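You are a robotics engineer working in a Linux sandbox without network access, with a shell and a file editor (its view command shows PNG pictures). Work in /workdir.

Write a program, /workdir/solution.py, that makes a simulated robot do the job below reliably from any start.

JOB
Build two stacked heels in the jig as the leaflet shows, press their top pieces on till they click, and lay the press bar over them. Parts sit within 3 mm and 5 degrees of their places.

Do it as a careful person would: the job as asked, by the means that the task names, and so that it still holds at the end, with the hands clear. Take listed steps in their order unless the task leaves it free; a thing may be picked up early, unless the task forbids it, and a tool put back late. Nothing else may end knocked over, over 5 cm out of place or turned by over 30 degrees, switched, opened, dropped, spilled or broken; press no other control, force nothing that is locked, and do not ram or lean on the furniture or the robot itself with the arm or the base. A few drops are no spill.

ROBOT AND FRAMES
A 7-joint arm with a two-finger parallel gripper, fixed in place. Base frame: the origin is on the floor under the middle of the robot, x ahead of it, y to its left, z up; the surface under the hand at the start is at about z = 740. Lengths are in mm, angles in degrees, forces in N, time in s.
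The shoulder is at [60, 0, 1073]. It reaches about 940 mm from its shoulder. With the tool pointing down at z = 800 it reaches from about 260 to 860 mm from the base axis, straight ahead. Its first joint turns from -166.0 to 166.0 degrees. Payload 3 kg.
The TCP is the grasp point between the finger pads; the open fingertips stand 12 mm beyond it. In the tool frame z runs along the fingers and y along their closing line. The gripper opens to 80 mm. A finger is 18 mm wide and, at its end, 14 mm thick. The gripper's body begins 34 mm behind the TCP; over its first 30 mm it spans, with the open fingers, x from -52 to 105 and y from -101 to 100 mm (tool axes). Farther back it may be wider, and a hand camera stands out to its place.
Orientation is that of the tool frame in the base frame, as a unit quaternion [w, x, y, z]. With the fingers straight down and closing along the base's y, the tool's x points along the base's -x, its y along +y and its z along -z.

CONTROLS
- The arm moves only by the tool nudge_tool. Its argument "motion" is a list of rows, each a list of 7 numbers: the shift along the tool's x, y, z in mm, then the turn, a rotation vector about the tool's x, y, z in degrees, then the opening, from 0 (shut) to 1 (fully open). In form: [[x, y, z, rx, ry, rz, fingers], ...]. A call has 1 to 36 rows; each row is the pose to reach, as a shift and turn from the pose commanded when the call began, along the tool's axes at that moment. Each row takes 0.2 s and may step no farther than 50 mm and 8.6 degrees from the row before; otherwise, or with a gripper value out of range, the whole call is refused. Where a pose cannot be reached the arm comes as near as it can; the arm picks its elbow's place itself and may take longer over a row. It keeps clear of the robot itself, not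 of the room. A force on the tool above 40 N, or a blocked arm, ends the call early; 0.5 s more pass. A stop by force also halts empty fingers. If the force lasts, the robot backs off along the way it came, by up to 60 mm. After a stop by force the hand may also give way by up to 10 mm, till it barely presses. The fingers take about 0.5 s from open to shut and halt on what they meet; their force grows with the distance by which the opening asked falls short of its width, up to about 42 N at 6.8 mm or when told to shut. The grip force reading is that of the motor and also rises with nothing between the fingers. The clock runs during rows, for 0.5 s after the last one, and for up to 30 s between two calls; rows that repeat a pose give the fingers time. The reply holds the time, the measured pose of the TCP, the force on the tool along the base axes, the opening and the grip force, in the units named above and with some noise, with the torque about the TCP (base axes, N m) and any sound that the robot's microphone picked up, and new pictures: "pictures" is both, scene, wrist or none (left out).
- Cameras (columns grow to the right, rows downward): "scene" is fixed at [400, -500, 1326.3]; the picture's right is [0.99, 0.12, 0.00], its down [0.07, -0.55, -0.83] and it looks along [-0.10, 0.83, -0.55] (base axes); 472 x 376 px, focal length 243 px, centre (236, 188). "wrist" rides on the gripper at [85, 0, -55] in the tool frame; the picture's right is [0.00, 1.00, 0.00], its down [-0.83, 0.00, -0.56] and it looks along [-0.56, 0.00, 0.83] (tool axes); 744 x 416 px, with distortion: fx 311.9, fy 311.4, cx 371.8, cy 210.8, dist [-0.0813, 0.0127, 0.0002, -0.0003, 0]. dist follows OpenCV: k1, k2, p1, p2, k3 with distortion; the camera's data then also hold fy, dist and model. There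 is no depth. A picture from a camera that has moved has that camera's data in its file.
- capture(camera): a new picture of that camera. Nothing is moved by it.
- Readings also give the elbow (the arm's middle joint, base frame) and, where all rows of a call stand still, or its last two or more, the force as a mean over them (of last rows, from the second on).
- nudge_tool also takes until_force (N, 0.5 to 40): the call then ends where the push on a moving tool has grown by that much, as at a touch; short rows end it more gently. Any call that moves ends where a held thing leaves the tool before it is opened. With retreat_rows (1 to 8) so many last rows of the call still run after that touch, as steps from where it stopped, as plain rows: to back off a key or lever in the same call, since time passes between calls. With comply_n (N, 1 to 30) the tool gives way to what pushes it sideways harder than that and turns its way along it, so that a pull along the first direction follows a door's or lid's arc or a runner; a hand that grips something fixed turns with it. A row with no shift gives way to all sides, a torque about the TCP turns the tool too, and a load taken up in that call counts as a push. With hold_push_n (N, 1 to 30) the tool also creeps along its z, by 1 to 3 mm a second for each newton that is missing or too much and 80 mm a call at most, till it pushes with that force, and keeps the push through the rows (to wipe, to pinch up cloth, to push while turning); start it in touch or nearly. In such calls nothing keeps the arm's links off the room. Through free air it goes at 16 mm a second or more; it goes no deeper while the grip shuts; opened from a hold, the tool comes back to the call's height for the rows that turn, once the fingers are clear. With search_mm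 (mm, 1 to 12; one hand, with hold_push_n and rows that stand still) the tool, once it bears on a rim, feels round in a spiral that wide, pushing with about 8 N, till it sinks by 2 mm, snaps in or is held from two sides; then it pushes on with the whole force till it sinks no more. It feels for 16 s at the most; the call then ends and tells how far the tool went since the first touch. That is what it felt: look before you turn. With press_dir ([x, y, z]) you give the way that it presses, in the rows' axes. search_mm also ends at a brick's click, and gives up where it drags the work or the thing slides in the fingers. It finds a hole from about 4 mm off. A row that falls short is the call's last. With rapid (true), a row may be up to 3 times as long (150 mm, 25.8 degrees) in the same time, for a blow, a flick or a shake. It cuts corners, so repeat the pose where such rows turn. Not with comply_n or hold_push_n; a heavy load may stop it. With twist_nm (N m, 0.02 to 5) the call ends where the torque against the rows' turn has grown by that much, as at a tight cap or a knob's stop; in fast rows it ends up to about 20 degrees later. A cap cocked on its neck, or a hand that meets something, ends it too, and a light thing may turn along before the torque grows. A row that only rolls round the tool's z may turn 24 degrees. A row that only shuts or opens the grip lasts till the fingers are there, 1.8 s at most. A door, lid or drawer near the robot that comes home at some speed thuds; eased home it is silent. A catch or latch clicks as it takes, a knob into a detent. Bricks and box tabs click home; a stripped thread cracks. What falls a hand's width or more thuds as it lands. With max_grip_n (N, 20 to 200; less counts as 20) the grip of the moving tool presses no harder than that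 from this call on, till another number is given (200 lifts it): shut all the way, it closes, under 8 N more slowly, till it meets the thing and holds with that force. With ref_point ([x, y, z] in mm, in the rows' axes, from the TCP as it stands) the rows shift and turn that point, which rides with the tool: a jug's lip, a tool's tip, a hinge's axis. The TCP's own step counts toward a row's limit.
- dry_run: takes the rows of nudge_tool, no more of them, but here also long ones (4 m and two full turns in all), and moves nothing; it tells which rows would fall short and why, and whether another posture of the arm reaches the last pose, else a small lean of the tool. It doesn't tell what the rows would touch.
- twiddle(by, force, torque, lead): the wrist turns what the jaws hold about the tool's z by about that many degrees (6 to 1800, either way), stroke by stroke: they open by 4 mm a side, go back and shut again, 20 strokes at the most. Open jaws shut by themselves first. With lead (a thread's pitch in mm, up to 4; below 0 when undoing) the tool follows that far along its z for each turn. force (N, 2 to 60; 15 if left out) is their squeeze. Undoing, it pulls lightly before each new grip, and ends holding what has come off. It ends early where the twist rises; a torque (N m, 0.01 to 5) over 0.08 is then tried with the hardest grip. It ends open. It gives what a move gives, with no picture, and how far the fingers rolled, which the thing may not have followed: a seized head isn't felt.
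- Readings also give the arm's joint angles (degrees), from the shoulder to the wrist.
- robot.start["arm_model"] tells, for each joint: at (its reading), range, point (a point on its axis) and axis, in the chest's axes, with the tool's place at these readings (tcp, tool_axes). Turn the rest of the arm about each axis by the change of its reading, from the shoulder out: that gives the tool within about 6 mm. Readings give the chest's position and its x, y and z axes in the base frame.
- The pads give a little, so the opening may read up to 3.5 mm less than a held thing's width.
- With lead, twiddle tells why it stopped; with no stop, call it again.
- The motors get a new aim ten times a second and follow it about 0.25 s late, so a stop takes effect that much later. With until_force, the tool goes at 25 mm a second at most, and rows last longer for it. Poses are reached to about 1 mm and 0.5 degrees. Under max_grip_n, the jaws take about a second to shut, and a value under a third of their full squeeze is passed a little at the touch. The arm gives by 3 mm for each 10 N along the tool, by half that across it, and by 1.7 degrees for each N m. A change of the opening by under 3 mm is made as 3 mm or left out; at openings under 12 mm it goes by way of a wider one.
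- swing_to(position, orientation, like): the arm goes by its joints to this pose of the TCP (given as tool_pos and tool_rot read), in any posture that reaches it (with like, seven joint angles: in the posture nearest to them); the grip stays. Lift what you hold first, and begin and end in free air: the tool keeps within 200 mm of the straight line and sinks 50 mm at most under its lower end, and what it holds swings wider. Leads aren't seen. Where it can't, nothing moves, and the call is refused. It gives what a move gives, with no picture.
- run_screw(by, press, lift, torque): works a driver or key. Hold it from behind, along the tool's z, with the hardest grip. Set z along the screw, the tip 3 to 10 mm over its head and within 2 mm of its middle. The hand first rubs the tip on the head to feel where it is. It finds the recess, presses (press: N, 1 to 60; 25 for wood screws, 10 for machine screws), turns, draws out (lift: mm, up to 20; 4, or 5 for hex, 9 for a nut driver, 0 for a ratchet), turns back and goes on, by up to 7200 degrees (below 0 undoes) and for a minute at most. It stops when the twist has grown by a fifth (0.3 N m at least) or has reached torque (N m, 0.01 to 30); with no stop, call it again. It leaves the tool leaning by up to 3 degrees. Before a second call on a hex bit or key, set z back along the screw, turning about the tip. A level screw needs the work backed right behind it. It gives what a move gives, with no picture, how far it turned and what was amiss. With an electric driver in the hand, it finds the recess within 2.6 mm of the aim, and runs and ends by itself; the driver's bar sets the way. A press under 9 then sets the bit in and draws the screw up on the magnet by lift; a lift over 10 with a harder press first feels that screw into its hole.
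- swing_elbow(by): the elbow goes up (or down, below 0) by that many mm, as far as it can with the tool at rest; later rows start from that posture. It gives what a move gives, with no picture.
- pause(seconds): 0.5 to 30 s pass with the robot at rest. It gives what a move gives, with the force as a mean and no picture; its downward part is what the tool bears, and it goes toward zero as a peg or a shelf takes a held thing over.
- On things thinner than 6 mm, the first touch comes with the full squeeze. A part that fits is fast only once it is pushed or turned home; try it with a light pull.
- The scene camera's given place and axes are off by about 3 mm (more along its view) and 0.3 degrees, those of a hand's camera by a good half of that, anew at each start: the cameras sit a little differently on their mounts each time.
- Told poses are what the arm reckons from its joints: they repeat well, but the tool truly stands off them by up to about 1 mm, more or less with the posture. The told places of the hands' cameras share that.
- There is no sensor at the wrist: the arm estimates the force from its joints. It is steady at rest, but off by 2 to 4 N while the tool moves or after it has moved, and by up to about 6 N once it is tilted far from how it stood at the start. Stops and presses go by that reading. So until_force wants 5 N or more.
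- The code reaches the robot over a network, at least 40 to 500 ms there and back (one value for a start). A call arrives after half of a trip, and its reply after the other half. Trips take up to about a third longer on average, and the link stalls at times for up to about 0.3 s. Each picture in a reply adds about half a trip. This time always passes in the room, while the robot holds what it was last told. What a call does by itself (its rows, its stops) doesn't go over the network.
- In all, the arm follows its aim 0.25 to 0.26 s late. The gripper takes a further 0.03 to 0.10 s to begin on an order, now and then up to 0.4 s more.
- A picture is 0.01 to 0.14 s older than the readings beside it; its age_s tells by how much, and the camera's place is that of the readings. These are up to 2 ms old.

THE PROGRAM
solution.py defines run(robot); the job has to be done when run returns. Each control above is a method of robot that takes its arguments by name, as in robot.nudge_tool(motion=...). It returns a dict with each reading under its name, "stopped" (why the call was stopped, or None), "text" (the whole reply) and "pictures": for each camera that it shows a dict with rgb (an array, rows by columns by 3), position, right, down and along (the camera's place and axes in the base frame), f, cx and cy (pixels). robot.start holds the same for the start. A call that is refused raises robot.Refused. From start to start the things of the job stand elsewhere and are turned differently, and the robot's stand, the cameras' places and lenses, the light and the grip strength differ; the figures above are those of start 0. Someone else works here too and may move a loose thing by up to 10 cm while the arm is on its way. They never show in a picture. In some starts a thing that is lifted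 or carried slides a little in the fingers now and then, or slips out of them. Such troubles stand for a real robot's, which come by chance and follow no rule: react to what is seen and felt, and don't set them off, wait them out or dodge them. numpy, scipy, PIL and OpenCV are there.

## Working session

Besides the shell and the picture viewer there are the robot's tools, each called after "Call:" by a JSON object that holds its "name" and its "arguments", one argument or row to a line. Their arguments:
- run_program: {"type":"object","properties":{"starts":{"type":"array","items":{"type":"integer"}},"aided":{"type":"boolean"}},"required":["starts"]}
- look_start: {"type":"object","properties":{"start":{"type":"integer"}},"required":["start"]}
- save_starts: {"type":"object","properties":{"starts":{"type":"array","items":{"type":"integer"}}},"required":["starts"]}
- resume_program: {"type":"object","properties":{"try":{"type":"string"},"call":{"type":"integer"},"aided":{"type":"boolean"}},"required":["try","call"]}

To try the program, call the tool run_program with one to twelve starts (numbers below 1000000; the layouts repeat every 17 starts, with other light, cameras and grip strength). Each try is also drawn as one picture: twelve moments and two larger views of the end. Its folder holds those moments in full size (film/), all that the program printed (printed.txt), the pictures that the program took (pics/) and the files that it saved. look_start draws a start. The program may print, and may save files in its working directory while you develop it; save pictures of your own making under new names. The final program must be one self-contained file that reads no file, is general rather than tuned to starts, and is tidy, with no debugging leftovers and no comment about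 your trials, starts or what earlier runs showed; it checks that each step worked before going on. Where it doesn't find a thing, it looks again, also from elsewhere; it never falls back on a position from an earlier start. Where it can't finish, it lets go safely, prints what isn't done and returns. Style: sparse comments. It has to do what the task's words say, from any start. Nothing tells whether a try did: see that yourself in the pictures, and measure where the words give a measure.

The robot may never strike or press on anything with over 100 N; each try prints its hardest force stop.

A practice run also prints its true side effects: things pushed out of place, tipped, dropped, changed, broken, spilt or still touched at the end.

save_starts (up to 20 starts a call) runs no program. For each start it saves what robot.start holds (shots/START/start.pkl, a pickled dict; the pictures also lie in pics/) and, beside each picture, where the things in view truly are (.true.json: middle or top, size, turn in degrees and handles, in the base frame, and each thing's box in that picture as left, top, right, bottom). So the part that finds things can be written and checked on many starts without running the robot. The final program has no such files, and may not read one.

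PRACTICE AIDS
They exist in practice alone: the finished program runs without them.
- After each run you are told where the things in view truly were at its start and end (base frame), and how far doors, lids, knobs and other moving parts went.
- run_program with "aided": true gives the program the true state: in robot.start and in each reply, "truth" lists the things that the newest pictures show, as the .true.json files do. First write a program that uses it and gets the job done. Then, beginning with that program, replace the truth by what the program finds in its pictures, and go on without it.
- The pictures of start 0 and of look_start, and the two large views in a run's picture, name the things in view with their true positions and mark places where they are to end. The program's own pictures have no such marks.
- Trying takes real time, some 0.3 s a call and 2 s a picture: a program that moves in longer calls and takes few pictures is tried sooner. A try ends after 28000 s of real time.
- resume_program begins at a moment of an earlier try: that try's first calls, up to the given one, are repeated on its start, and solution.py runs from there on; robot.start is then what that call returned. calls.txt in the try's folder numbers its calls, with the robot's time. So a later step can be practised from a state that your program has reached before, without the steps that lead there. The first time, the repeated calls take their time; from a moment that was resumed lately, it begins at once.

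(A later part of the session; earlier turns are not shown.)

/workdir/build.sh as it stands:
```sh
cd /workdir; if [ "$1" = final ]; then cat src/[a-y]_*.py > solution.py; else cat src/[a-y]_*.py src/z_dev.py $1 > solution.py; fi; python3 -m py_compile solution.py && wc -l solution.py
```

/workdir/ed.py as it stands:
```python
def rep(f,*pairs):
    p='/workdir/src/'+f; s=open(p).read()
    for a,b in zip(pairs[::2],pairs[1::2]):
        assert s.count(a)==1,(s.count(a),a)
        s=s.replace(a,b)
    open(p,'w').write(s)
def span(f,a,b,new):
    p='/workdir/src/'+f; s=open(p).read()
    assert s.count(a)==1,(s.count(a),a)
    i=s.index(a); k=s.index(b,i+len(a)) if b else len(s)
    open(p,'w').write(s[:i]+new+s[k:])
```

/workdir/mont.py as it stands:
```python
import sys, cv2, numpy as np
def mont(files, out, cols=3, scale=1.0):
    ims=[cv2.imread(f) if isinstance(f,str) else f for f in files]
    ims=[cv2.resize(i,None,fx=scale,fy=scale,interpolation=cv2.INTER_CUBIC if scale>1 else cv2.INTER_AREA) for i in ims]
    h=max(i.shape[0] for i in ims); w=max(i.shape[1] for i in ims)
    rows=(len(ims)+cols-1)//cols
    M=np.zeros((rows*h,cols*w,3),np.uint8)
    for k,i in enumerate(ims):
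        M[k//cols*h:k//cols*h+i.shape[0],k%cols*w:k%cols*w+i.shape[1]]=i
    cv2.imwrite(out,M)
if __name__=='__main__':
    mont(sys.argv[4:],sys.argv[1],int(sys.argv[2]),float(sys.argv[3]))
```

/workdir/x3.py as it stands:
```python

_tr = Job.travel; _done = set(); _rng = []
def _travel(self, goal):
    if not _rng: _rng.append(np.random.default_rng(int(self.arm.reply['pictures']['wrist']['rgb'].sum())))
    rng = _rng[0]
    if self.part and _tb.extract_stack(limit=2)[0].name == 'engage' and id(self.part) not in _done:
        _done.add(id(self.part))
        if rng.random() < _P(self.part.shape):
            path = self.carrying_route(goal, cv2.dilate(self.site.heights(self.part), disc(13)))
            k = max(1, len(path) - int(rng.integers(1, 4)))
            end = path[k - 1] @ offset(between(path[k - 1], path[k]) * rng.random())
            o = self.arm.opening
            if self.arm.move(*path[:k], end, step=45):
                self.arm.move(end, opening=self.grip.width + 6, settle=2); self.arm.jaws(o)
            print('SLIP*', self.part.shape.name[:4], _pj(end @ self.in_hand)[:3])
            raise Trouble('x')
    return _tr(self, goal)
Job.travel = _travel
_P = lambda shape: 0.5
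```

```bash
cd /workdir && cat src/e_job.py
```

```text
# ---------------------------------------------------------------- the job

class Job:
    def __init__(self, robot):
        self.arm, self.site = Arm(robot), None
        self.part = self.grip = self.in_hand = None
        self.steps = [(shape, side) for shape in LAYERS for side in (-1, 1)] + [(BAR, 0)]

    # moving about

    def travel(self, goal):
        """Moves to the pose, or to above it, clear of the obstacles."""
        arm = self.arm
        path = [arm.pose, *sweep(arm.pose, goal)]
        if self.site:
            heights = cv2.dilate(self.site.heights(self.part), disc(13))
            path = self.carrying_route(goal, heights) if self.part else self.raised(path, heights)
        if not arm.move(*path, step=45):
            raise Trouble("the arm was stopped on its way")
        if not self.part:
            arm.raise_elbow()

    def sag(self):
        """How far the part could slide down before it leaves the fingers."""
        return 44 if self.part.shape is SEAT else self.part.shape.thick + 3

    def raised(self, path, heights):
        site, arm = self.site, self.arm
        points = np.vstack([BODY, finger_points(arm.gap, 0), finger_points(max(arm.gap, arm.opening), 0)])
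        needs = []
        for pose in path:
            lack = max(0, 12 - site.clearance(heights, apply(pose, points)))
            if self.part:
                held = apply(pose @ self.in_hand, self.part.shape.filled)
                below = site.at(heights, held)
                lack = max(lack, np.max(below + np.where(below > site.bench + 1, self.sag(), 12) - held[:, 2]))
            needs.append(pose[2, 3] + lack)
        ramp = -40.0 * abs(np.arange(-6, 7))
        needs = ndimage.grey_dilation(ndimage.maximum_filter1d(needs, 3), structure=ramp, mode="nearest")
        return [at_height(pose, z) for pose, z in zip(path, needs)]

    def carrying_route(self, goal, heights):
        """A short way on which the part stays low and over bare bench."""
        start, bench = self.arm.pose, self.site.bench
        low = min(start[2, 3], goal[2, 3])

        def route(via):
            path = sweep(start, via) + sweep(via, goal)
            return self.raised([start, *[within_reach(at_height(pose, low)) for pose in path[:-1]], goal], heights)

        def risk(path):
            feet = np.array([apply(pose @ self.in_hand, self.part.shape.filled) for pose in path])
            weights = 1 + (feet[..., 2].min(1) - bench) / 30 * (1 + 2 * (self.site.at(heights, feet).max(1) > bench + 1))
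            return weights[1:] @ norm(np.diff(feet.mean(1), axis=0), axis=1)

        vias = [shift(*step) @ goal for step in corners(range(-180, 181, 60), range(-180, 181, 60))]
        vias = [via for via in vias if 340 < polar(via[:3, 3])[0] < 770 and -112 < twist(via) < 200]
        return min(map(route, vias + [goal]), key=risk)

    def rise(self, height, step=25.0):
        return self.arm.move(shift(z=height) @ self.arm.pose, step=step)

    def sink(self, z, step, force):
        """Goes straight down to that height or to a touch; returns what is left of the way."""
        self.arm.move(at_height(self.arm.pose, z), step=step, until_force=force)
        return self.arm.pose[2, 3] - z

    def view_from(self, radius, azimuth, height):
        self.arm.opening = FULL_GAP
        self.travel(hand(around(radius, azimuth, BENCH + height), azimuth, -18))
        return self.arm.look()

    # finding things

    def locate_jig(self):
        arm = self.arm
        first = polar(arm.pose[:3, 3])[1]
        for swing in (0, 35, -35, 70, -70, 110, -110):
            fit = find_jig(self.view_from(540, float(np.clip(first + swing, -140, 140)), 330))
            if fit:
                break
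        else:
            raise Trouble("the jig was not found")
        radius, azimuth = polar(fit.middle)
        views = [self.view_from(min(radius + 10, 640), azimuth, 260)]
        jig = (find_jig(views[0]) or fit).pose
        for yaw, lean in ((180, 0), (180, -25), (90, 0), (15, -25), (15, 0)):
            self.travel(jig @ shift(y=10) @ turn(z=yaw) @ hand((-45 - 2.5 * lean, 0, 175), 0, lean))
            views.append(arm.look())
        arm.mount, jig = calibrate(views, jig)
        self.site = Site(level(jig[:3, 3], heading(jig[:, 0])))

    def survey(self, turned=0.0):
        middle = polar(self.site.jig[:3, 3])[1] + turned
        stations = [(430, swing, 300) for swing in (-15, -45)] + [(650, swing, 290) for swing in range(-50, 51, 20)]
        stations += [(430, swing, 300) for swing in (45, 15)]
        views = [self.view_from(radius, middle + swing, height) for radius, swing, height in stations]
        self.site.map_bench(views)
        self.site.observe(views)
        self.site.map_clutter()

    def choose_part(self, shape, side):
        site = self.site
        for turned in (10, -10):
            if site.missing(shape):
                self.survey(turned)
        site.map_clutter()
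        loose = [part for part in site.parts if part.shape is shape and not part.placed]
        if not loose:
            raise Trouble(f"no {shape.name} was found")
        return max(loose, key=lambda part: side * apply(inv(site.jig), part.middle)[0])

    def inspect(self, part, spot):
        """Looks at the spot from all sides for the part, at any height and tilt."""
        site, shape, views = self.site, part.shape, []
        for yaw in (-75, 15, 105, 195):
            self.travel(level(spot, polar(spot)[1] + yaw) @ hand((-60, 0, 200 if shape is BAR else 110), 0))
            views.append(self.arm.look())
        known = [other.solids()[0] for other in site.parts if other.shape is shape and other is not part]
        for point in itertools.islice(spots(views, shape, np.r_[spot[:2], site.bench], 50, known), 2):
            fits = [fit for fit in loose_fits(views, shape, point) if fit.support > 0.5 and site.has_room(part, fit.pose)]
            if fits:
                site.update(part, max(fits, key=lambda fit: fit.support))
                return True
        return False

    def search_around(self, part, stations):
        site, (radius, azimuth) = self.site, polar(part.middle)
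        views = [self.view_from(np.clip(radius, 420, 670) + out, azimuth + math.degrees(aside / radius), height)
                 for out, aside, height in stations]
        if part in site.observe(views):
            fit = Fit(views, part.shape, part.pose, (3, 3, 4, 6, 6, 3))
            if not site.lies_flat(part.shape, fit.pose):
                self.inspect(part, fit.middle)
            return True
        known = [other.solids()[0] for other in site.parts if other.shape is part.shape and other is not part]
        found = spots(views, part.shape, np.r_[part.middle[:2], site.bench], 260, known)
        likely = (spot for spot in found if site.at(site.free, spot) and not site.behind_leaflet(spot))
        return any(self.inspect(part, spot) for spot in itertools.islice(likely, 3))

    def search(self, part):
        part.lost = True
        if not (self.search_around(part, ((-20, -80, 210), (-90, 0, 210), (-10, 80, 210)))
                or self.search_around(part, ((-70, 130, 290), (20, 0, 290), (-70, -130, 290)))):
            self.survey(5)
        if part.lost:
            raise Trouble(f"the {part.shape.name} is not to be seen")

    # taking a part

    def allows(self, tool, opening, heights, spare=6.0):
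        site = self.site
        if (too_far(tool) or site.clearance(heights, apply(tool, finger_points(opening, 0.7))) < 0.8
                or site.clearance(heights, apply(tool, BODY)) < 0):
            return False
        joints = self.arm.posture(tool, spare)
        return joints is not None and site.clearance(heights, self.arm.forearm(joints)) > 0

    def suits(self, part, grip, heights):
        return (self.allows(part.pose @ grip.tool, grip.opening, heights)
                and (grip.width > 0 or self.drawing_way(part, grip, heights) is not None))

    def grips(self, part, side):
        """The grips that the part's place allows as it is known by then, the best first."""
        grips = fetching_grips(part.shape) + (fitting_grips(part.shape, side) if tilt(part.pose) < 3 else [])
        heights = self.site.heights(part)
        for grip in sorted(grips, key=lambda grip: grip.cost + awkwardness(part.pose @ grip.tool)):
            while self.suits(part, grip, heights):
                yield grip
                heights = self.site.heights(part)

    def approach(self, part, side):
        """Hovers over the part till a fresh look confirms a grip."""
        arm, site, shape = self.arm, self.site, part.shape
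        for grip in itertools.islice(self.grips(part, side), 6):
            arm.opening, planned = max(grip.opening, 60), part.pose
            tool = planned @ grip.tool
            self.travel(shift(z=170) @ tool @ shift(x=65) if shape is BAR else shift(z=75) @ tool)
            if not site.lies_flat(shape, planned):
                return grip
            view = arm.look()
            site.observe([view])
            fit = max((Fit([view], shape, pose) for pose in (planned, part.pose)), key=lambda fit: fit.support * fit.seen)
            if fit.support < 0.5 or (fit.support < 0.8 and not has_colour(view, shape, fit.pose)):
                raise Trouble(f"the {shape.name} is not where it was")
            site.update(part, fit)
            change = between(planned, part.pose)
            if norm(change[:3]) > 12 or norm(change[3:]) > 8:
                return None
            if self.suits(part, grip, site.heights(part)):
                return grip
        raise Trouble(f"the hand cannot get at the {shape.name}")

    def drawing_way(self, part, grip, heights):
        """A short shift over bare bench that brings the part to where the jaws get round it."""
        site, shape = self.site, part.shape
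        easy = [other for other in fetching_grips(shape) if other.cost <= 104]
        steps = sorted(corners(range(-120, 121, 15), range(-120, 121, 15)), key=norm)
        for step in steps[1:] if site.lies_flat(shape, part.pose) else ():
            poses = [shift(*share * step) @ part.pose for share in np.linspace(1, 0.15, 7)]
            if (all(site.clearance(heights, apply(pose, shape.filled)) > -1 for pose in poses)
                    and site.at(site.free, apply(poses[0], shape.filled)).all()
                    and all(any(self.allows(pose @ other.tool, other.opening, heights) for other in easy) for pose in poses[:3])
                    and all(self.allows(pose @ grip.tool, 0, heights) for pose in poses)):
                return shift(*step)
        return None

    def draw(self, part, grip):
        arm, tool = self.arm, part.pose @ grip.tool
        way = self.drawing_way(part, grip, self.site.heights(part))
        arm.move(at_height(tool, arm.pose[2, 3]), opening=0, settle=3)
        self.sink(tool[2, 3] + 8, 5, 10)
        if not 2 < self.sink(tool[2, 3] - 5, 1.5, 5) < 8:
            raise Trouble(f"the fingertips missed the {part.shape.name}")
        down = [float(value) for value in -tool[2, :3]]
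        arm.move(way @ arm.pose, step=max(3, norm(way[:3, 3]) / 34), hold_push_n=11, press_dir=down)
        part.pose, part.lost = way @ part.pose, True
        self.rise(60)

    def take(self, part, grip):
        arm, tool = self.arm, part.pose @ grip.tool
        arm.move(at_height(drawn_off(tool, 45), arm.pose[2, 3]), opening=grip.opening, settle=2)
        if arm.move(drawn_off(tool, 45), drawn_off(tool, 14), step=5, until_force=10):
            arm.move(drawn_off(tool, 11), tool, step=2.5, until_force=8)
        error = between(tool, arm.pose)
        if norm(error[:3]) > 3:
            raise Trouble(f"the hand met something on its way to the {part.shape.name}")
        arm.jaws(max(grip.width - 12, 0))
        if not -3 < arm.gap - grip.width < 3:
            arm.jaws(grip.opening)
            raise Trouble(f"the jaws missed the {part.shape.name}")
        self.part, self.grip = part, grip
        self.in_hand = inv(grip.tool @ offset(error * [1, 0, 1, 0, 1, 0]))
        if not arm.move(shift(z=20) @ arm.pose, step=5, until_force=20) or not self.holds():
            raise Trouble(f"the {part.shape.name} did not come up with the hand")

    def holds(self):
        return self.arm.gap > self.arm.opening + 2.5

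    def check_hold(self):
        """Looks how the part sits in the fingers."""
        shape, view = self.part.shape, self.arm.look()
        if not self.holds():
            raise Trouble(f"the {shape.name} slipped out of the fingers")
        expected = view.tool @ self.in_hand
        best = Fit([view], shape, expected, (1, 0.5, 0.5, 0.5, 0.7, 1.5))
        if best.support < 0.85 or norm(best.change[:3]) > 1:
            fits = [best]
            for depth in (0, 2.5, 5, 10):
                guess = match(view, shape, shift(z=-depth) @ expected, 0 if shape is BAR else 14, range(-12, 13, 3), 1.0)
                fits.append(Fit([view], shape, guess, (2, 1, 0.1, 0.3, 0.3, 3)))
                fits.append(Fit([view], shape, fits[-1].pose, (3, 1, 3, 1, 3, 3), (7, 7, 4, 2.5, 1.5)))
            # a shift along the line of sight hardly shows, so the smaller slide is preferred
            best = max(fits, key=lambda fit: fit.support - 0.03 * min(norm(between(expected, fit.pose)[:3]), 7))
        if best.support < 0.5:
            raise Trouble(f"the {shape.name} has shifted in the fingers")
        self.in_hand = inv(view.tool) @ best.pose

    def let_go(self, pose):
        self.arm.jaws(min(self.grip.opening, self.grip.width + 9))
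        self.part.pose, self.part = pose, None

    # setting it down again

    def setting_down(self):
        """The tool's pose with the held part on a bench at the origin, as nearly upright as the hand allows."""
        shape, options = self.part.shape, []
        solid = apply(self.in_hand, np.vstack(shape.solids))
        points = np.vstack([BODY, finger_points(self.grip.opening, 0)])
        turned = [hand((0, 0, 0), 0, lean) @ turn(x=roll) for lean in range(-62, 36, 2) for roll in range(-36, 37, 6)]
        for tool in (inv(self.in_hand), inv(self.in_hand @ shape.flip), *turned):
            tool = turn(z=90 - heading(tool[:, 1])) @ tool
            held, angle = apply(tool, solid), tilt(tool @ self.in_hand)
            tool = shift(*-held.mean(0)[:2], -held[:, 2].min()) @ tool
            if apply(tool, points)[:, 2].min() > -0.5:
                options.append((min(angle, (282 if shape in (SEAT, TOP) else 180) - angle), tool))
        if not options:
            raise Trouble(f"the {shape.name} cannot be set down")
        return min(options, key=lambda option: option[0])[1]

    def parking_place(self, side):
        """The nearest tool pose that sets the held part down where it can be taken for fitting."""
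        arm, site, shape = self.arm, self.site, self.part.shape
        roomy = cv2.dilate(site.heights(self.part), disc(13))
        here, rest = apply(arm.pose @ self.in_hand, shape.middle), self.setting_down()
        final, flat = fitting_grips(shape, side)[0], tilt(rest @ self.in_hand) < 10
        room = apply(self.in_hand, shape.filled) if flat else apply(inv(rest), corners(*[range(-70, 71, 10)] * 2, (0,)))
        options = corners(range(-400, 401, 20), range(-400, 401, 20), range(-90, 91, 15))
        for x, y, yaw in sorted(options, key=lambda option: norm(option[:2]) + abs(option[2])):
            place = np.array([here[0] + x, here[1] + y, site.bench])
            if not (330 < polar(place)[0] < 755 if flat else 400 < polar(place)[0] < 660):
                continue
            tool = level(place, heading(arm.pose[:, 1]) - 90 + yaw) @ rest
            if (site.at(site.free, apply(tool, room)).all() and site.clearance(roomy, apply(tool, room)) > -1
                    and (not flat or self.allows(tool @ self.in_hand @ final.tool @ shift(z=-2), final.opening, roomy, 16))
                    and self.allows(shift(z=2.5) @ tool, self.grip.opening, roomy)):
                return tool
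        raise Trouble(f"there is no room to set the {shape.name} down")

    def park(self, side):
        arm, part, tool = self.arm, self.part, self.parking_place(side)
        self.travel(shift(z=max(20, self.sag())) @ tool)
        if arm.move(shift(z=6) @ tool, step=5, until_force=8):
            self.sink(tool[2, 3] - 1.5, 1, 5)
        self.let_go(tool @ self.in_hand)
        arm.move(drawn_off(arm.pose, 45), step=15)
        part.lost = not self.site.lies_flat(part.shape, part.pose)

    # fitting it

    def line_up(self, pose):
        """Brings the held part to the pose, correcting till what has to fit is not off sideways."""
        arm, shape = self.arm, self.part.shape
        marks, within = {SEAT: (SEAT.solid, 0.5), BAR: (BAR.solid, 1.0)}.get(shape, (corners((-PIN_X, PIN_X), (0,), (0,)), 0.7))
        for _ in range(4):
            if not arm.move(pose @ inv(self.in_hand), step=4, settle=1, until_force=8):
                break
            if norm((apply(arm.pose @ self.in_hand, marks) - apply(pose, marks))[:, :2], axis=1).max() < within:
                break

    def engage(self, home, entry):
        """Starts the part into its pocket or onto its pins, feeling about if it is blocked."""
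        shape = self.part.shape
        self.travel(shift(z=entry + 14) @ home @ inv(self.in_hand))
        for x, y in PROBES.get(shape, ((0, 0), (0, 0), (1.5, 0), (-1.5, 0), (0, 1.2), (0, -1.2))):
            self.check_hold()
            slide = between(inv(self.grip.tool), self.in_hand)
            if norm(slide[:3]) > 7 or norm(slide[3:5]) > 5:
                raise Trouble(f"the {shape.name} has slid too far in the fingers")
            self.line_up(home @ shift(x, y, entry + 2))
            end = (home @ inv(self.in_hand))[2, 3]
            self.sink(end + max(entry - 9, -2), 1, 8)
            if self.holds() and self.arm.pose[2, 3] < end + max(entry - 5, entry / 2):
                return end
            self.rise(12, 5)
        raise Trouble(f"the {shape.name} does not go in")

    def insert(self, side):
        arm, site, part = self.arm, self.site, self.part
        shape, home = part.shape, site.home(part.shape, side)
        tips = site.bench + {SEAT: PLATE_TOP, BAR: POST_TOP}.get(shape, BASE_TOP + PIN_TOP)
        end = self.engage(home, tips - home[2, 3])
        if shape is TOP:
            self.sink(end - 14, 0.7, 30)
        else:
            # the palm has to stay above the pins, so the lowest lift slides the last of its way by itself
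            lowest = max(end - 2, tips + 1.5 - PALM)
            if arm.pose[2, 3] > lowest + 6:
                self.sink(lowest + 5, 3, 12)
            if self.sink(lowest, 1, 6) > 3.5 and self.sink(lowest, 1, 14) > 8 and shape is BAR:
                raise Trouble(f"the {shape.name} does not go down")
        self.let_go(home)
        arm.move(at_height(arm.pose, max(home[2, 3] + 70, site.bench + 125)), step=15)
        arm.move(arm.pose @ shift(x=-15), opening=FULL_GAP, settle=2)
        view = arm.look()
        fit = Fit([view], shape, home, (1.5, 1.5, 1, 1, 1, 3))
        if fit.support < 0.45 or not has_colour(view, shape, fit.pose) or not sits_at(fit.pose, home):
            raise Trouble(f"the {shape.name} is not seen in its place")

    def press(self, home):
        """Presses on a top piece with the shut fingertips."""
        arm = self.arm
        arm.opening = 0
        yaw = heading(arm.pose[:, 1]) - 90
        self.travel(hand(apply(home, (0, 0, TOP.thick + FINGERTIP + 25)), yaw))
        self.sink(home[2, 3] + TOP.thick + FINGERTIP + 4, 4, 10)
        self.sink(home[2, 3] + TOP.thick - 2, 0.7, 36)
        self.rise(45)

    def recover(self, side):
        """Gets the hand free and empty after a step that failed."""
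        arm = self.arm
        if self.part:
            arm.jaws(arm.opening)
            if self.holds():
                self.travel(shift(z=15) @ arm.pose)
                with contextlib.suppress(Trouble):
                    self.check_hold()
                return self.park(side)
            here = arm.pose @ self.in_hand
            self.let_go(level((*here[:2, 3], self.site.bench), heading(here[:, 0])))
        self.rise(max(20, self.site.bench + 100 - arm.pose[2, 3]), 15)

    def fit_part(self, shape, side):
        part, home = self.choose_part(shape, side), self.site.home(shape, side)
        clicks, trouble = self.arm.clicks, None
        for _ in range(12):
            try:
                if trouble:
                    self.recover(side)
                if trouble or part.lost:
                    self.search(part)
                trouble = None
                if sits_at(part.pose, home):
                    break
                grip = self.approach(part, side)
                if grip and not grip.width:
                    self.draw(part, grip)
                elif grip:
                    self.take(part, grip)
                    (self.insert if grip.final else self.park)(side)
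            except Trouble as caught:
                trouble = caught
        else:
            raise trouble or Trouble(f"the {shape.name} could not be fitted")
        part.pose, part.placed = home, True
        for _ in range(2):
            if shape is TOP and self.arm.clicks == clicks:
                self.press(home)
        if shape is TOP and self.arm.clicks == clicks:
            raise Trouble("the top piece did not click")

    def build(self):
        self.locate_jig()
        self.survey()
        while self.steps:
            self.fit_part(*self.steps[0])
            del self.steps[0]

    def withdraw(self):
        if self.part:
            with contextlib.suppress(Trouble):
                self.recover(self.steps[0][1])
        if self.part:
            self.sink(self.site.bench + FINGERTIP, 3, 8)
            self.let_go(self.arm.pose @ self.in_hand)
        self.rise(80)


def run(robot):
    job = Job(robot)
    for stage in (job.build, job.withdraw):
        try:
            stage()
        except Trouble as trouble:
            print(f"Stopped: {trouble}.")
    left = [f"{('', 'right ', 'left ')[side]}{shape.name}" for shape, side in job.steps]
    print("Not fitted: " + ", ".join(left) if left else "Both heels are built and the press bar lies on them.")
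```

```bash
cd /workdir && cat src/z_dev.py; cat dv.py sv.py; ls runs | tail -20
```

```text
# ======== DEV ========
import pickle as _pk, time as _tm, traceback as _tb, builtins as _bi
np.set_printoptions(precision=2, suppress=True, linewidth=220)
_LOG = open('log.txt', 'w'); _N = [0]; _EV = []; _JOB = []; _CUR = [SEAT]
def _log(*a): _bi.print(*a, file=_LOG, flush=True)
_CNT = {}
def print(*a):
    _log('PRINT', *a); s = ' '.join(map(str, a)); _CNT[s[:22]] = _CNT.get(s[:22], 0) + 1
    if _CNT[s[:22]] < 3: _EV.append(f'[{_N[0]}] ' + (s[:60] if s.startswith('Not fitted') else s))
def _p(T): return np.r_[T[:3, 3], heading(T[:, 0]), tilt(T)]
class _Proxy:
    def __init__(s, r): s._r = r; s.start = r.start; s.Refused = r.Refused
    def __getattr__(s, name):
        def f(**kw):
            _N[0] += 1
            r = getattr(s._r, name)(**kw)
            m = kw.get('motion')
            known = ('clock', 'tool_', 'contact_force', 'mean force', 'moment', 'finger_gap', 'grasp_force', 'joint', 'elbow', 'chest', 'stops so far', 'pictures')
            extra = ' | '.join(l[:150] for l in r['text'].split('\n') if not l.startswith(known))
            extra = extra.replace('the force on the tool changed by as much as was asked', 'TOUCH').split('; the commanded pose')[0] + (' CLICK' if 'click' in r['text'] else '') + (' THUD' if 'thud' in r['text'] else '')
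            _log(f' {_N[0]} t={r.get("clock")}', name if not m else f'{len(m)}x{np.round(m[-1], 1).tolist()}', {k: v for k, v in kw.items() if k != 'motion'} or '', '->', r.get('tool_pos'), 'F', r.get('contact_force'), 'g', r.get('finger_gap'), 'q', [int(x) for x in r.get('joint angles', [])], extra)
            if r.get('truth') and r['pictures'] and _JOB[0].site:
                for t in r['truth']:
                    c = np.array(t.get('centre', (0, 0, 0)))
                    if c[2] > 750 and t['name'] != 'leaflet' and norm(c[:2] - _JOB[0].arm.pose[:2, 3]) < 60 and t['foot_top_z'][0] > 741 and abs(t['size'][0] - _CUR[0].width) < 1.5: _log('      truth', t['name'], t['size'][0], apply(inv(_JOB[0].site.jig), c), 'yaw', wrap(t['yaw'] - heading(_JOB[0].site.jig[:, 0])).__round__(1), 'tilt', t['tilt'], t['foot_top_z'])
            if 'left the tool' in r['text']: print('SLIP', _JOB[0].part.shape.name, apply(inv(_JOB[0].site.jig), r['tool_pos']).round())
            for k, pic in r['pictures'].items():
                j = _JOB[0]
                _pk.dump({'pic': {**pic, 'rgb': cv2.imencode('.png', pic['rgb'])[1]}, 'last': {k: v for k, v in r.items() if k != 'pictures'}, 'mount': j.arm.mount, 'jig': j.site.jig if j.site else None,
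                          'parts': [(p.shape.name, p.pose, p.placed) for p in j.site.parts] if j.site else [], 'held': (j.part.shape.name, j.in_hand) if j.part else None}, open(f'v{_N[0]:04d}{k[0]}.pkl', 'wb'))
            return r
        return f
def _wrap(cls, name, after=None, before=None):
    f = getattr(cls, name)
    def g(self, *a, **k):
        if before: _log(name.upper(), before(self, *a, **k))
        t = _tm.time()
        try: r = f(self, *a, **k)
        except Trouble as e:
            if not hasattr(e, 'logged') and not (_EV and 'SLIP' in _EV[-1]): print('trouble:', e)
            e.logged = 1
            raise
        if after: _log(name.upper() + ' =', after(self, r, *a), f'({_tm.time() - t:.1f}s)')
        return r
    setattr(cls, name, g)
_fi = Fit.__init__
def _fit(self, view, shape, guess, *a, **k):
    _fi(self, view, shape, guess, *a, **k)
    who = _tb.extract_stack(limit=2)[0].name
    if who not in ('find_parts', 'calibrate', 'loose_fits') and (who != 'check_hold' or len(a) < 2 or self.support > .6): _log('   fit', who, shape.name, 'chg', self.change, f'sup {self.support:.2f} seen {self.seen:.2f}')
Fit.__init__ = _fit
def _gs(r): return r and ('cost', round(r.cost, 1), 'w', round(r.width, 1), r.tool[:3, 3], round(heading(r.tool[:, 1]) - 90), 'lean', round(180 - tilt(r.tool)))
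def _pj(T): return _p(inv(_JOB[0].site.jig) @ T).round().astype(int).tolist()
_wrap(Job, 'fit_part', before=lambda s, sh, side: (_CUR.insert(0, sh), sh.name, side)[1:])
_wrap(Job, 'locate_jig', after=lambda s, r: (_p(s.site.jig), between(np.eye(4), s.arm.mount)))
_wrap(Job, 'survey', after=lambda s, r, *a: ('; '.join(f'{p.shape.name} {p.middle[:2].round()} {heading(p.pose[:, 0]):.0f}' for p in s.site.parts), len(s.site.parts) == 15 or print('SURVEY has', len(s.site.parts)), s.site.leaflet is None and print('NO LEAFLET'),
    cv2.imwrite('map.png', np.dstack([np.clip((s.site.heights() - s.site.bench) * 4, 0, 255), np.clip(s.site.heights() - s.site.bench, 0, 255), s.site.free * 60])[100:1150, 450:][::-1].astype(np.uint8))))
_wrap(Job, 'approach', after=lambda s, r, part, *a: (part.shape.name, _p(part.pose), _gs(r)))
_wrap(Job, 'search', after=lambda s, r, part: s.site.lies_flat(part.shape, part.pose) or print('stray', _pj(part.pose)))
for _n in ('take', 'insert', 'park', 'recover'): _wrap(Job, _n)
_wrap(Job, 'inspect', after=lambda s, r, part, spot: (apply(inv(s.site.jig), spot), r, _pj(part.pose), r or print('nospot')))
_wrap(Job, 'draw', before=lambda *a: print('DRAW'))
_wrap(Job, 'press', before=lambda *a: print('PRESS'))
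_wrap(Job, 'parking_place', after=lambda s, r, *a: (_p(r), _p(r @ s.in_hand)))
_ch = Job.check_hold
def _chk(s):
    a = s.in_hand; _ch(s); d = between(a, s.in_hand)
    if norm(d[:3]) > 1.5 or norm(d[3:5]) > 2: print('slide', s.part.shape.name[:4], d.round().astype(int).tolist())
Job.check_hold = _chk
_rs = Job.rise
def _rise(s, *a):
    if a == (12, 5): print('blocked', s.part.shape.name[:4])
    return _rs(s, *a)
Job.rise = _rise
_ji = Job.__init__
def _job(self, r): _JOB.append(self); _ji(self, r)
Job.__init__ = _job
_run = run
def run(robot):
    t = _tm.process_time()
    try: _run(_Proxy(robot))
    except Exception: print(_tb.format_exc()[-900:])
    _bi.print(' '.join(_EV).replace('trouble: the ', '!').replace(', ', ',').replace('Both heels are built and the press bar lies on them.', 'OK')[:900], f'clicks {_JOB[0].arm.clicks} cpu {_tm.process_time() - t:.0f}s')
import glob,pickle,time,sys,os
from mont import mont
for f in sorted(glob.glob('/workdir/src/[a-y]_*.py')): exec(compile(open(f).read(),f,'exec'))
np.set_printoptions(precision=2,suppress=True,linewidth=200)
def toolof(r):
    T=shift(*r['tool_pos']);q=r['tool_rot'];T[:3,:3]=Rotation.from_quat([*q[1:],q[0]]).as_matrix();return T
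def draw(view,fits,S=2,im=None):
    im=cv2.resize(view.image[...,::-1].clip(0,255).astype(np.uint8),None,fx=S,fy=S,interpolation=cv2.INTER_CUBIC)
    for sh,T in fits:
        for u in view.project(apply(T,view.edges(sh,T)[:,:3])): cv2.circle(im,tuple(int(x) for x in np.round(((u+.5)*S-.5)*16)),20,(255,0,255),-1,cv2.LINE_AA,4)
    return im
SZ={58:SEAT,55:LIFTS[0],52:LIFTS[1],48:LIFTS[2],44:LIFTS[3],41:LIFTS[4],38:TOP,280:BAR}
BY={k.name:k for k in KINDS+[PLATE]}
def lv(run,n):
    d=pickle.load(open(glob.glob(f'/workdir/runs/{run}/v{n:04d}w.pkl')[0],'rb'));d['pic']['rgb']=cv2.imdecode(d['pic']['rgb'],1)
    return View(d['pic'],toolof(d['last']),d['last']['finger_gap'],d['mount']),d
def nums(run): return sorted(int(os.path.basename(f)[1:5]) for f in glob.glob(f'/workdir/runs/{run}/v*w.pkl'))
def rn(r): return os.path.basename(sorted(glob.glob(f'/workdir/runs/{r}'))[0])
def mkjob(run,n):
    n=[k for k in nums(run) if k>=n][0]
    class R: start=pickle.load(open('/workdir/shots/0/start.pkl','rb')) if os.path.exists('/workdir/shots/0') else pickle.load(open(glob.glob('/workdir/shots/*/start.pkl')[0],'rb'))
    j=Job(R); v,d=lv(run,n); j.site=Site(d['jig']); j.arm.mount=d['mount']; j.arm.pose=v.tool
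    vs=[x[0] for x in (lv(run,k) for k in nums(run)[:22]) if x[1]['jig'] is not None][:10]
    j.site.map_bench(vs); j.site.observe(vs); j.site.map_clutter(); j.first=j.site.parts; j.site.parts=[]
    for nm,T,pl in d['parts']:
        p=Part(BY[nm]); p.pose=T; p.range=200; p.placed=pl; j.site.parts.append(p)
    return j
from dv import *
import sys
ims=[]
for n in map(int,sys.argv[2:]):
    v,d=lv(os.path.basename(glob.glob('runs/'+sys.argv[1]+'*')[0]),n)
    fs=[(BY[nm],T) for nm,T,pl in d['parts'] if not d['held'] or pl]
    if d['held']: fs.append((BY[d['held'][0]],v.tool@d['held'][1]))
    ims.append(draw(v,fs,1))
mont(ims,'m1.png',2,1)
018_start5
018_start8
019_start34
019_start36
019_start37
019_start39
019_start42
019_start49
020_start35
020_start38
020_start40
020_start41
020_start42
020_start49
021_start1
021_start2
021_start3
021_start4
021_start6
021_start7
```

```bash
cd /workdir && python3 -c "
from ed import *
rep('b_vision.py','[0].mean() > 0.15','[0].mean() > 0.35')
" && sh build.sh x3.py
```

```text
1423 solution.py
```

Call:
{"name": "run_program", "arguments": {
  "starts": [1,2,3,4,6,7],
  "aided": true
}}

```text
start 1: the program ran to its end; ended at 1255 s after 574 calls; force stops 0; side effects: none; picture: runs/022_start1/film.png
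truly, at the start (base frame, mm): heel seat middle [385.0, 713.0, 773.0], turned -28.0 degrees; heel lift middle [458.0, 572.0, 744.0], turned 126.0 degrees; heel lift middle [687.0, 618.0, 744.0], turned 59.0 degrees; heel lift middle [482.0, 296.0, 744.0], turned -59.0 degrees; heel lift middle [441.0, 453.0, 744.0], turned 16.0 degrees; heel lift middle [666.0, 493.0, 744.0], turned -78.0 degrees; heel seat middle [742.0, 63.0, 773.0], turned 32.0 degrees; heel lift middle [666.0, -74.0, 744.0], turned 139.0 degrees; heel lift middle [370.0, 53.0, 744.0], turned 162.0 degrees; heel lift middle [636.0, -284.0, 744.0], turned -32.0 degrees; heel lift middle [521.0, -7.0, 744.0], turned 96.0 degrees; heel lift middle [360.0, 174.0, 744.0], turned 86.0 degrees; press bar middle [720.0, 263.0, 748.0], turned -87.0 degrees; top piece middle [592.0, 483.0, 745.0], turned -28.0 degrees; top piece middle [520.0, -188.0, 745.0], turned 173.0 degrees
truly, at the end (base frame, mm): heel seat middle [596.0, 308.0, 785.0], turned -90.0 degrees; heel lift middle [594.0, 308.0, 770.0], turned -90.0 degrees; heel lift middle [592.0, 309.0, 779.0], turned -91.0 degrees; heel lift middle [591.0, 308.0, 788.0], turned -90.0 degrees; heel lift middle [589.0, 309.0, 797.0], turned -90.0 degrees; heel lift middle [588.0, 309.0, 806.0], turned -88.0 degrees; heel seat middle [597.0, 192.0, 785.0], turned -91.0 degrees; heel lift middle [595.0, 191.0, 770.0], turned -91.0 degrees; heel lift middle [594.0, 192.0, 779.0], turned -91.0 degrees; heel lift middle [592.0, 191.0, 788.0], turned -92.0 degrees; heel lift middle [590.0, 191.0, 797.0], turned -91.0 degrees; heel lift middle [588.0, 192.0, 806.0], turned -90.0 degrees; press bar middle [585.0, 250.0, 830.0], turned -90.0 degrees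; top piece middle [586.0, 308.0, 817.0], turned -89.0 degrees; top piece middle [587.0, 192.0, 817.0], turned -91.0 degrees; leaflet middle [932.0, 211.0, 873.0], turned -93.0 degrees
[190] SLIP* red  [-58,0,92] [209] stray [-58,-1,43,-1,0] [239] !jaws missed the cream lift [338] SLIP* top  [-72,-27,92] [422] stray [-16,-204,19,-122,87] [483] SLIP top piece [194. -84.  38.] [483] SLIP* top  [79,-40,91] [524] SLIP* pres [-3,22,130] [542] stray [6,118,9,27,7] [574] OK clicks 2 cpu 73s

start 2: the program ran to its end; ended at 1551 s after 750 calls; force stops 0; side effects: none; picture: runs/022_start2/film.png
truly, at the start (base frame, mm): heel seat middle [90.0, 686.0, 773.0], turned 115.0 degrees; heel lift middle [408.0, 332.0, 744.0], turned 19.0 degrees; heel lift middle [352.0, 641.0, 744.0], turned -45.0 degrees; heel lift middle [333.0, 396.0, 744.0], turned 118.0 degrees; heel lift middle [258.0, 685.0, 744.0], turned 150.0 degrees; heel lift middle [501.0, 704.0, 744.0], turned -76.0 degrees; heel seat middle [466.0, 256.0, 773.0], turned -155.0 degrees; heel lift middle [748.0, 343.0, 744.0], turned -76.0 degrees; heel lift middle [553.0, 143.0, 744.0], turned -130.0 degrees; heel lift middle [846.0, 181.0, 744.0], turned -123.0 degrees; heel lift middle [731.0, 61.0, 744.0], turned 106.0 degrees; heel lift middle [696.0, 276.0, 744.0], turned 59.0 degrees; press bar middle [578.0, 493.0, 748.0], turned -31.0 degrees; top piece middle [232.0, 810.0, 745.0], turned 22.0 degrees; top piece middle [648.0, 174.0, 745.0], turned 12.0 degrees
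truly, at the end (base frame, mm): heel seat middle [452.0, 464.0, 785.0], turned -46.0 degrees; heel lift middle [451.0, 463.0, 770.0], turned 134.0 degrees; heel lift middle [450.0, 462.0, 779.0], turned -46.0 degrees; heel lift middle [448.0, 460.0, 788.0], turned -47.0 degrees; heel lift middle [447.0, 459.0, 797.0], turned -46.0 degrees; heel lift middle [446.0, 457.0, 806.0], turned -46.0 degrees; heel seat middle [534.0, 382.0, 785.0], turned -45.0 degrees; heel lift middle [534.0, 381.0, 770.0], turned -45.0 degrees; heel lift middle [532.0, 379.0, 779.0], turned -45.0 degrees; heel lift middle [531.0, 378.0, 788.0], turned -45.0 degrees; heel lift middle [530.0, 377.0, 797.0], turned 136.0 degrees; heel lift middle [528.0, 375.0, 806.0], turned 134.0 degrees; press bar middle [485.0, 414.0, 830.0], turned -45.0 degrees; top piece middle [445.0, 457.0, 817.0], turned -46.0 degrees; top piece middle [527.0, 374.0, 817.0], turned -45.0 degrees; leaflet middle [797.0, 580.0, 873.0], turned -46.0 degrees
[63] SLIP* heel [-101,-68,60] [83] stray [-81,-172,3,27,12] [137] SLIP* heel [60,-3,60] [157] stray [65,5,16,9,7] [216] SLIP* brow [-46,-12,92] [235] stray [-2,-28,16,-10,1] [258] SLIP brown lift [   1. -126.   41.] [295] SLIP* brow [102,48,96] [314] stray [98,79,9,19,16] [389] slide tan  [5,0,-4,0,2,-2] [421] SLIP* red  [-59,-2,91] [439] stray [-59,0,43,-2,0] [468] SLIP* red  [66,10,92] [489] stray [45,84,7,-14,15] [551] SLIP* crea [75,-53,90] [570] slide crea [-1,0,-3,0,-3,1] [586] SLIP green lift [-194.  130.   34.] [634] SLIP* gree [80,27,95] [664] slide gree [2,0,-2,0,0,0] [750] OK clicks 2 cpu 88s

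start 3: the program ran to its end; ended at 2091 s after 926 calls; force stops 0; side effects: none; picture: runs/022_start3/film.png
truly, at the start (base frame, mm): heel seat middle [672.0, 516.0, 773.0], turned -68.0 degrees; heel lift middle [571.0, 434.0, 744.0], turned -104.0 degrees; heel lift middle [364.0, 445.0, 744.0], turned 63.0 degrees; heel lift middle [777.0, 82.0, 744.0], turned 94.0 degrees; heel lift middle [490.0, 207.0, 744.0], turned 81.0 degrees; heel lift middle [583.0, 234.0, 744.0], turned -79.0 degrees; heel seat middle [468.0, -89.0, 773.0], turned 96.0 degrees; heel lift middle [587.0, -134.0, 744.0], turned -147.0 degrees; heel lift middle [683.0, -523.0, 744.0], turned 25.0 degrees; heel lift middle [343.0, -176.0, 744.0], turned 30.0 degrees; heel lift middle [731.0, -383.0, 744.0], turned 48.0 degrees; heel lift middle [618.0, -308.0, 744.0], turned -108.0 degrees; press bar middle [677.0, -22.0, 748.0], turned -90.0 degrees; top piece middle [767.0, 373.0, 745.0], turned -180.0 degrees; top piece middle [367.0, -260.0, 745.0], turned -102.0 degrees
truly, at the end (base frame, mm): heel seat middle [598.0, 108.0, 785.0], turned -91.0 degrees; heel lift middle [596.0, 108.0, 770.0], turned -91.0 degrees; heel lift middle [594.0, 108.0, 779.0], turned 89.0 degrees; heel lift middle [593.0, 108.0, 788.0], turned -91.0 degrees; heel lift middle [591.0, 108.0, 797.0], turned -91.0 degrees; heel lift middle [589.0, 108.0, 806.0], turned -90.0 degrees; heel seat middle [597.0, -8.0, 785.0], turned -90.0 degrees; heel lift middle [595.0, -9.0, 770.0], turned -90.0 degrees; heel lift middle [594.0, -8.0, 779.0], turned -88.0 degrees; heel lift middle [592.0, -9.0, 788.0], turned 91.0 degrees; heel lift middle [590.0, -9.0, 797.0], turned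 -89.0 degrees; heel lift middle [589.0, -9.0, 806.0], turned -89.0 degrees; press bar middle [585.0, 49.0, 830.0], turned -90.0 degrees; top piece middle [587.0, 108.0, 817.0], turned -89.0 degrees; top piece middle [587.0, -8.0, 817.0], turned -90.0 degrees; leaflet middle [935.0, 62.0, 873.0], turned -88.0 degrees
[125] SLIP* brow [92,1,123] [137] DRAW [180] SLIP* tan  [-59,-8,92] [243] SLIP* tan  [58,16,92] [261] stray [60,45,29,7,35] [331] SLIP* red  [58,-47,91] [350] stray [20,-50,13,-136,11] [420] SLIP* crea [58,32,92] [438] stray [67,44,45,-8,89] [588] SLIP* top  [-85,57,89] [607] nospot [620] nospot [691] !top piece is not to be seen [792] !top piece is not where it was [809] stray [-75,209,18,-88,90] [885] SLIP* pres [7,16,130] [926] OK clicks 2 cpu 206s

start 4: the program ran to its end; ended at 1694 s after 736 calls; force stops 0; side effects: none; picture: runs/022_start4/film.png
truly, at the start (base frame, mm): heel seat middle [622.0, 256.0, 773.0], turned 82.0 degrees; heel lift middle [441.0, 405.0, 744.0], turned 158.0 degrees; heel lift middle [721.0, 419.0, 744.0], turned -113.0 degrees; heel lift middle [772.0, 315.0, 744.0], turned 10.0 degrees; heel lift middle [553.0, 573.0, 744.0], turned -135.0 degrees; heel lift middle [433.0, 97.0, 744.0], turned 55.0 degrees; heel seat middle [644.0, -192.0, 773.0], turned -159.0 degrees; heel lift middle [868.0, -229.0, 744.0], turned -162.0 degrees; heel lift middle [359.0, -365.0, 744.0], turned 133.0 degrees; heel lift middle [433.0, -254.0, 744.0], turned 146.0 degrees; heel lift middle [546.0, -427.0, 744.0], turned 63.0 degrees; heel lift middle [437.0, -429.0, 744.0], turned 9.0 degrees; press bar middle [757.0, -90.0, 748.0], turned 83.0 degrees; top piece middle [573.0, 350.0, 745.0],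 turned -2.0 degrees; top piece middle [542.0, -282.0, 745.0], turned 110.0 degrees
truly, at the end (base frame, mm): heel seat middle [597.0, 58.0, 785.0], turned -90.0 degrees; heel lift middle [596.0, 58.0, 770.0], turned -90.0 degrees; heel lift middle [594.0, 58.0, 779.0], turned -89.0 degrees; heel lift middle [592.0, 58.0, 788.0], turned 91.0 degrees; heel lift middle [590.0, 58.0, 797.0], turned -90.0 degrees; heel lift middle [588.0, 57.0, 806.0], turned -90.0 degrees; heel seat middle [597.0, -58.0, 785.0], turned -90.0 degrees; heel lift middle [595.0, -58.0, 770.0], turned -90.0 degrees; heel lift middle [593.0, -58.0, 779.0], turned 90.0 degrees; heel lift middle [592.0, -58.0, 788.0], turned 90.0 degrees; heel lift middle [590.0, -58.0, 797.0], turned -90.0 degrees; heel lift middle [588.0, -58.0, 806.0], turned -93.0 degrees; press bar middle [585.0, 0.0, 830.0], turned 90.0 degrees; top piece middle [587.0, 58.0, 817.0], turned -90.0 degrees; top piece middle [587.0, -58.0, 817.0], turned -90.0 degrees; leaflet middle [922.0, 123.0, 873.0], turned -92.0 degrees
[93] SLIP heel seat [163.  76.  98.] [132] stray [161,96,4,147,14] [170] SLIP brown lift [-278. -106.   34.] [236] slide tan  [3,0,-4,0,1,0] [255] SLIP* tan  [59,-62,90] [320] SLIP* red  [-58,30,92] [372] SLIP* red  [87,-47,90] [393] stray [-30,-74,6,4,20] [454] SLIP* crea [67,-17,92] [516] SLIP green lift [ -82. -105.   68.] [565] SLIP* gree [88,-65,89] [622] SLIP* top  [94,-62,87] [696] SLIP press bar [ 27.  63. 122.] [707] DRAW [736] OK clicks 2 cpu 75s

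start 6: the program ran to its end; ended at 1180 s after 501 calls; force stops 0; side effects: none; picture: runs/022_start6/film.png
truly, at the start (base frame, mm): heel seat middle [512.0, 445.0, 773.0], turned -97.0 degrees; heel lift middle [616.0, 402.0, 744.0], turned 140.0 degrees; heel lift middle [705.0, 187.0, 744.0], turned -55.0 degrees; heel lift middle [377.0, 177.0, 744.0], turned 1.0 degrees; heel lift middle [494.0, 156.0, 744.0], turned 24.0 degrees; heel lift middle [632.0, 274.0, 744.0], turned -12.0 degrees; heel seat middle [400.0, -291.0, 773.0], turned 36.0 degrees; heel lift middle [455.0, 19.0, 744.0], turned -146.0 degrees; heel lift middle [539.0, -557.0, 744.0], turned -98.0 degrees; heel lift middle [505.0, -197.0, 744.0], turned 127.0 degrees; heel lift middle [635.0, -306.0, 744.0], turned 80.0 degrees; heel lift middle [393.0, -192.0, 744.0], turned 166.0 degrees; press bar middle [732.0, -210.0, 748.0], turned -92.0 degrees; top piece middle [742.0, 388.0, 745.0], turned -34.0 degrees; top piece middle [732.0, 108.0, 745.0], turned -27.0 degrees
truly, at the end (base frame, mm): heel seat middle [598.0, 58.0, 785.0], turned -91.0 degrees; heel lift middle [595.0, 58.0, 770.0], turned 90.0 degrees; heel lift middle [594.0, 58.0, 779.0], turned -89.0 degrees; heel lift middle [592.0, 58.0, 788.0], turned -91.0 degrees; heel lift middle [494.0, 156.0, 744.0], turned 24.0 degrees; heel lift middle [632.0, 274.0, 744.0], turned -12.0 degrees; heel seat middle [597.0, -58.0, 785.0], turned -91.0 degrees; heel lift middle [595.0, -58.0, 770.0], turned -90.0 degrees; heel lift middle [594.0, -58.0, 779.0], turned 88.0 degrees; heel lift middle [558.0, -107.0, 767.0], turned 170.0 degrees; heel lift middle [635.0, -306.0, 744.0], turned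 80.0 degrees; heel lift middle [393.0, -192.0, 744.0], turned 166.0 degrees; press bar middle [732.0, -210.0, 748.0], turned -92.0 degrees; top piece middle [733.0, 109.0, 745.0], turned -26.0 degrees; leaflet middle [951.0, -45.0, 873.0], turned -87.0 degrees
[52] SLIP* heel [-69,-17,60] [70] stray [-71,-15,17,1,0] [97] SLIP* heel [70,-19,60] [114] stray [75,-14,17,1,0] [153] SLIP* brow [-83,56,87] [172] stray [-92,137,9,-64,16] [261] SLIP* tan  [73,-30,92] [334] SLIP* red  [58,-7,92] [354] stray [99,-26,26,-100,27] [354] !hand cannot get at the red lift [371] stray [99,-26,26,-100,27] [371] !hand cannot get at the red lift [386] stray [99,-26,26,-99,27] [419] stray [99,-26,26,-99,27] [500] Stopped: the hand cannot get at the red lift. [501] Not fitted: right red lift,left cream lift,right cream lif clicks 0 cpu 115s

start 7: the program ran to its end; ended at 1487 s after 728 calls; force stops 0; side effects: none; picture: runs/022_start7/film.png
truly, at the start (base frame, mm): heel seat middle [307.0, 756.0, 773.0], turned -177.0 degrees; heel lift middle [51.0, 754.0, 744.0], turned 33.0 degrees; heel lift middle [223.0, 490.0, 744.0], turned -83.0 degrees; heel lift middle [375.0, 672.0, 744.0], turned 131.0 degrees; heel lift middle [271.0, 414.0, 744.0], turned -107.0 degrees; heel lift middle [209.0, 736.0, 744.0], turned -42.0 degrees; heel seat middle [379.0, 357.0, 773.0], turned -164.0 degrees; heel lift middle [796.0, 438.0, 744.0], turned -1.0 degrees; heel lift middle [599.0, 339.0, 744.0], turned -121.0 degrees; heel lift middle [820.0, 203.0, 744.0], turned 13.0 degrees; heel lift middle [686.0, 290.0, 744.0], turned 1.0 degrees; heel lift middle [485.0, 177.0, 744.0], turned 26.0 degrees; press bar middle [552.0, 552.0, 748.0], turned 153.0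 degrees; top piece middle [253.0, 602.0, 745.0], turned 166.0 degrees; top piece middle [728.0, 378.0, 745.0], turned -162.0 degrees
truly, at the end (base frame, mm): heel seat middle [416.0, 499.0, 785.0], turned -45.0 degrees; heel lift middle [415.0, 498.0, 770.0], turned -44.0 degrees; heel lift middle [413.0, 496.0, 779.0], turned -44.0 degrees; heel lift middle [412.0, 495.0, 788.0], turned -45.0 degrees; heel lift middle [412.0, 494.0, 797.0], turned -45.0 degrees; heel lift middle [410.0, 492.0, 806.0], turned -44.0 degrees; heel seat middle [499.0, 417.0, 785.0], turned -45.0 degrees; heel lift middle [498.0, 416.0, 770.0], turned -44.0 degrees; heel lift middle [497.0, 415.0, 779.0], turned -44.0 degrees; heel lift middle [495.0, 413.0, 788.0], turned -44.0 degrees; heel lift middle [494.0, 412.0, 797.0], turned 135.0 degrees; heel lift middle [493.0, 410.0, 806.0], turned -45.0 degrees; press bar middle [449.0, 450.0, 830.0], turned 135.0 degrees; top piece middle [409.0, 491.0, 817.0], turned -44.0 degrees; top piece middle [491.0, 409.0, 817.0], turned -45.0 degrees; leaflet middle [683.0, 728.0, 873.0], turned -40.0 degrees
[69] SLIP* heel [-86,29,64] [87] nospot [100] stray [-94,40,17,-25,0] [144] SLIP* heel [58,0,60] [164] stray [63,-3,17,-20,10] [207] slide brow [6,0,-1,0,1,-1] [223] SLIP brown lift [252. 232.  33.] [256] SLIP* brow [79,66,83] [275] stray [81,84,8,-1,12] [368] SLIP* red  [-103,52,95] [387] stray [-105,65,14,-3,26] [393] SLIP red lift [-105.   74.   47.] [412] stray [-99,68,12,-15,24] [468] SLIP* crea [-72,-33,90] [519] SLIP* crea [94,43,90] [538] stray [117,21,15,3,8] [560] SLIP cream lift [184. 128.  90.] [578] slide crea [-2,0,-3,0,-1,1] [650] SLIP* top  [59,4,92] [670] stray [59,6,75,0,14] [709] SLIP* pres [0,0,130] [727] stray [0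,0,81,0,1] [728] OK clicks 2 cpu 116s
```

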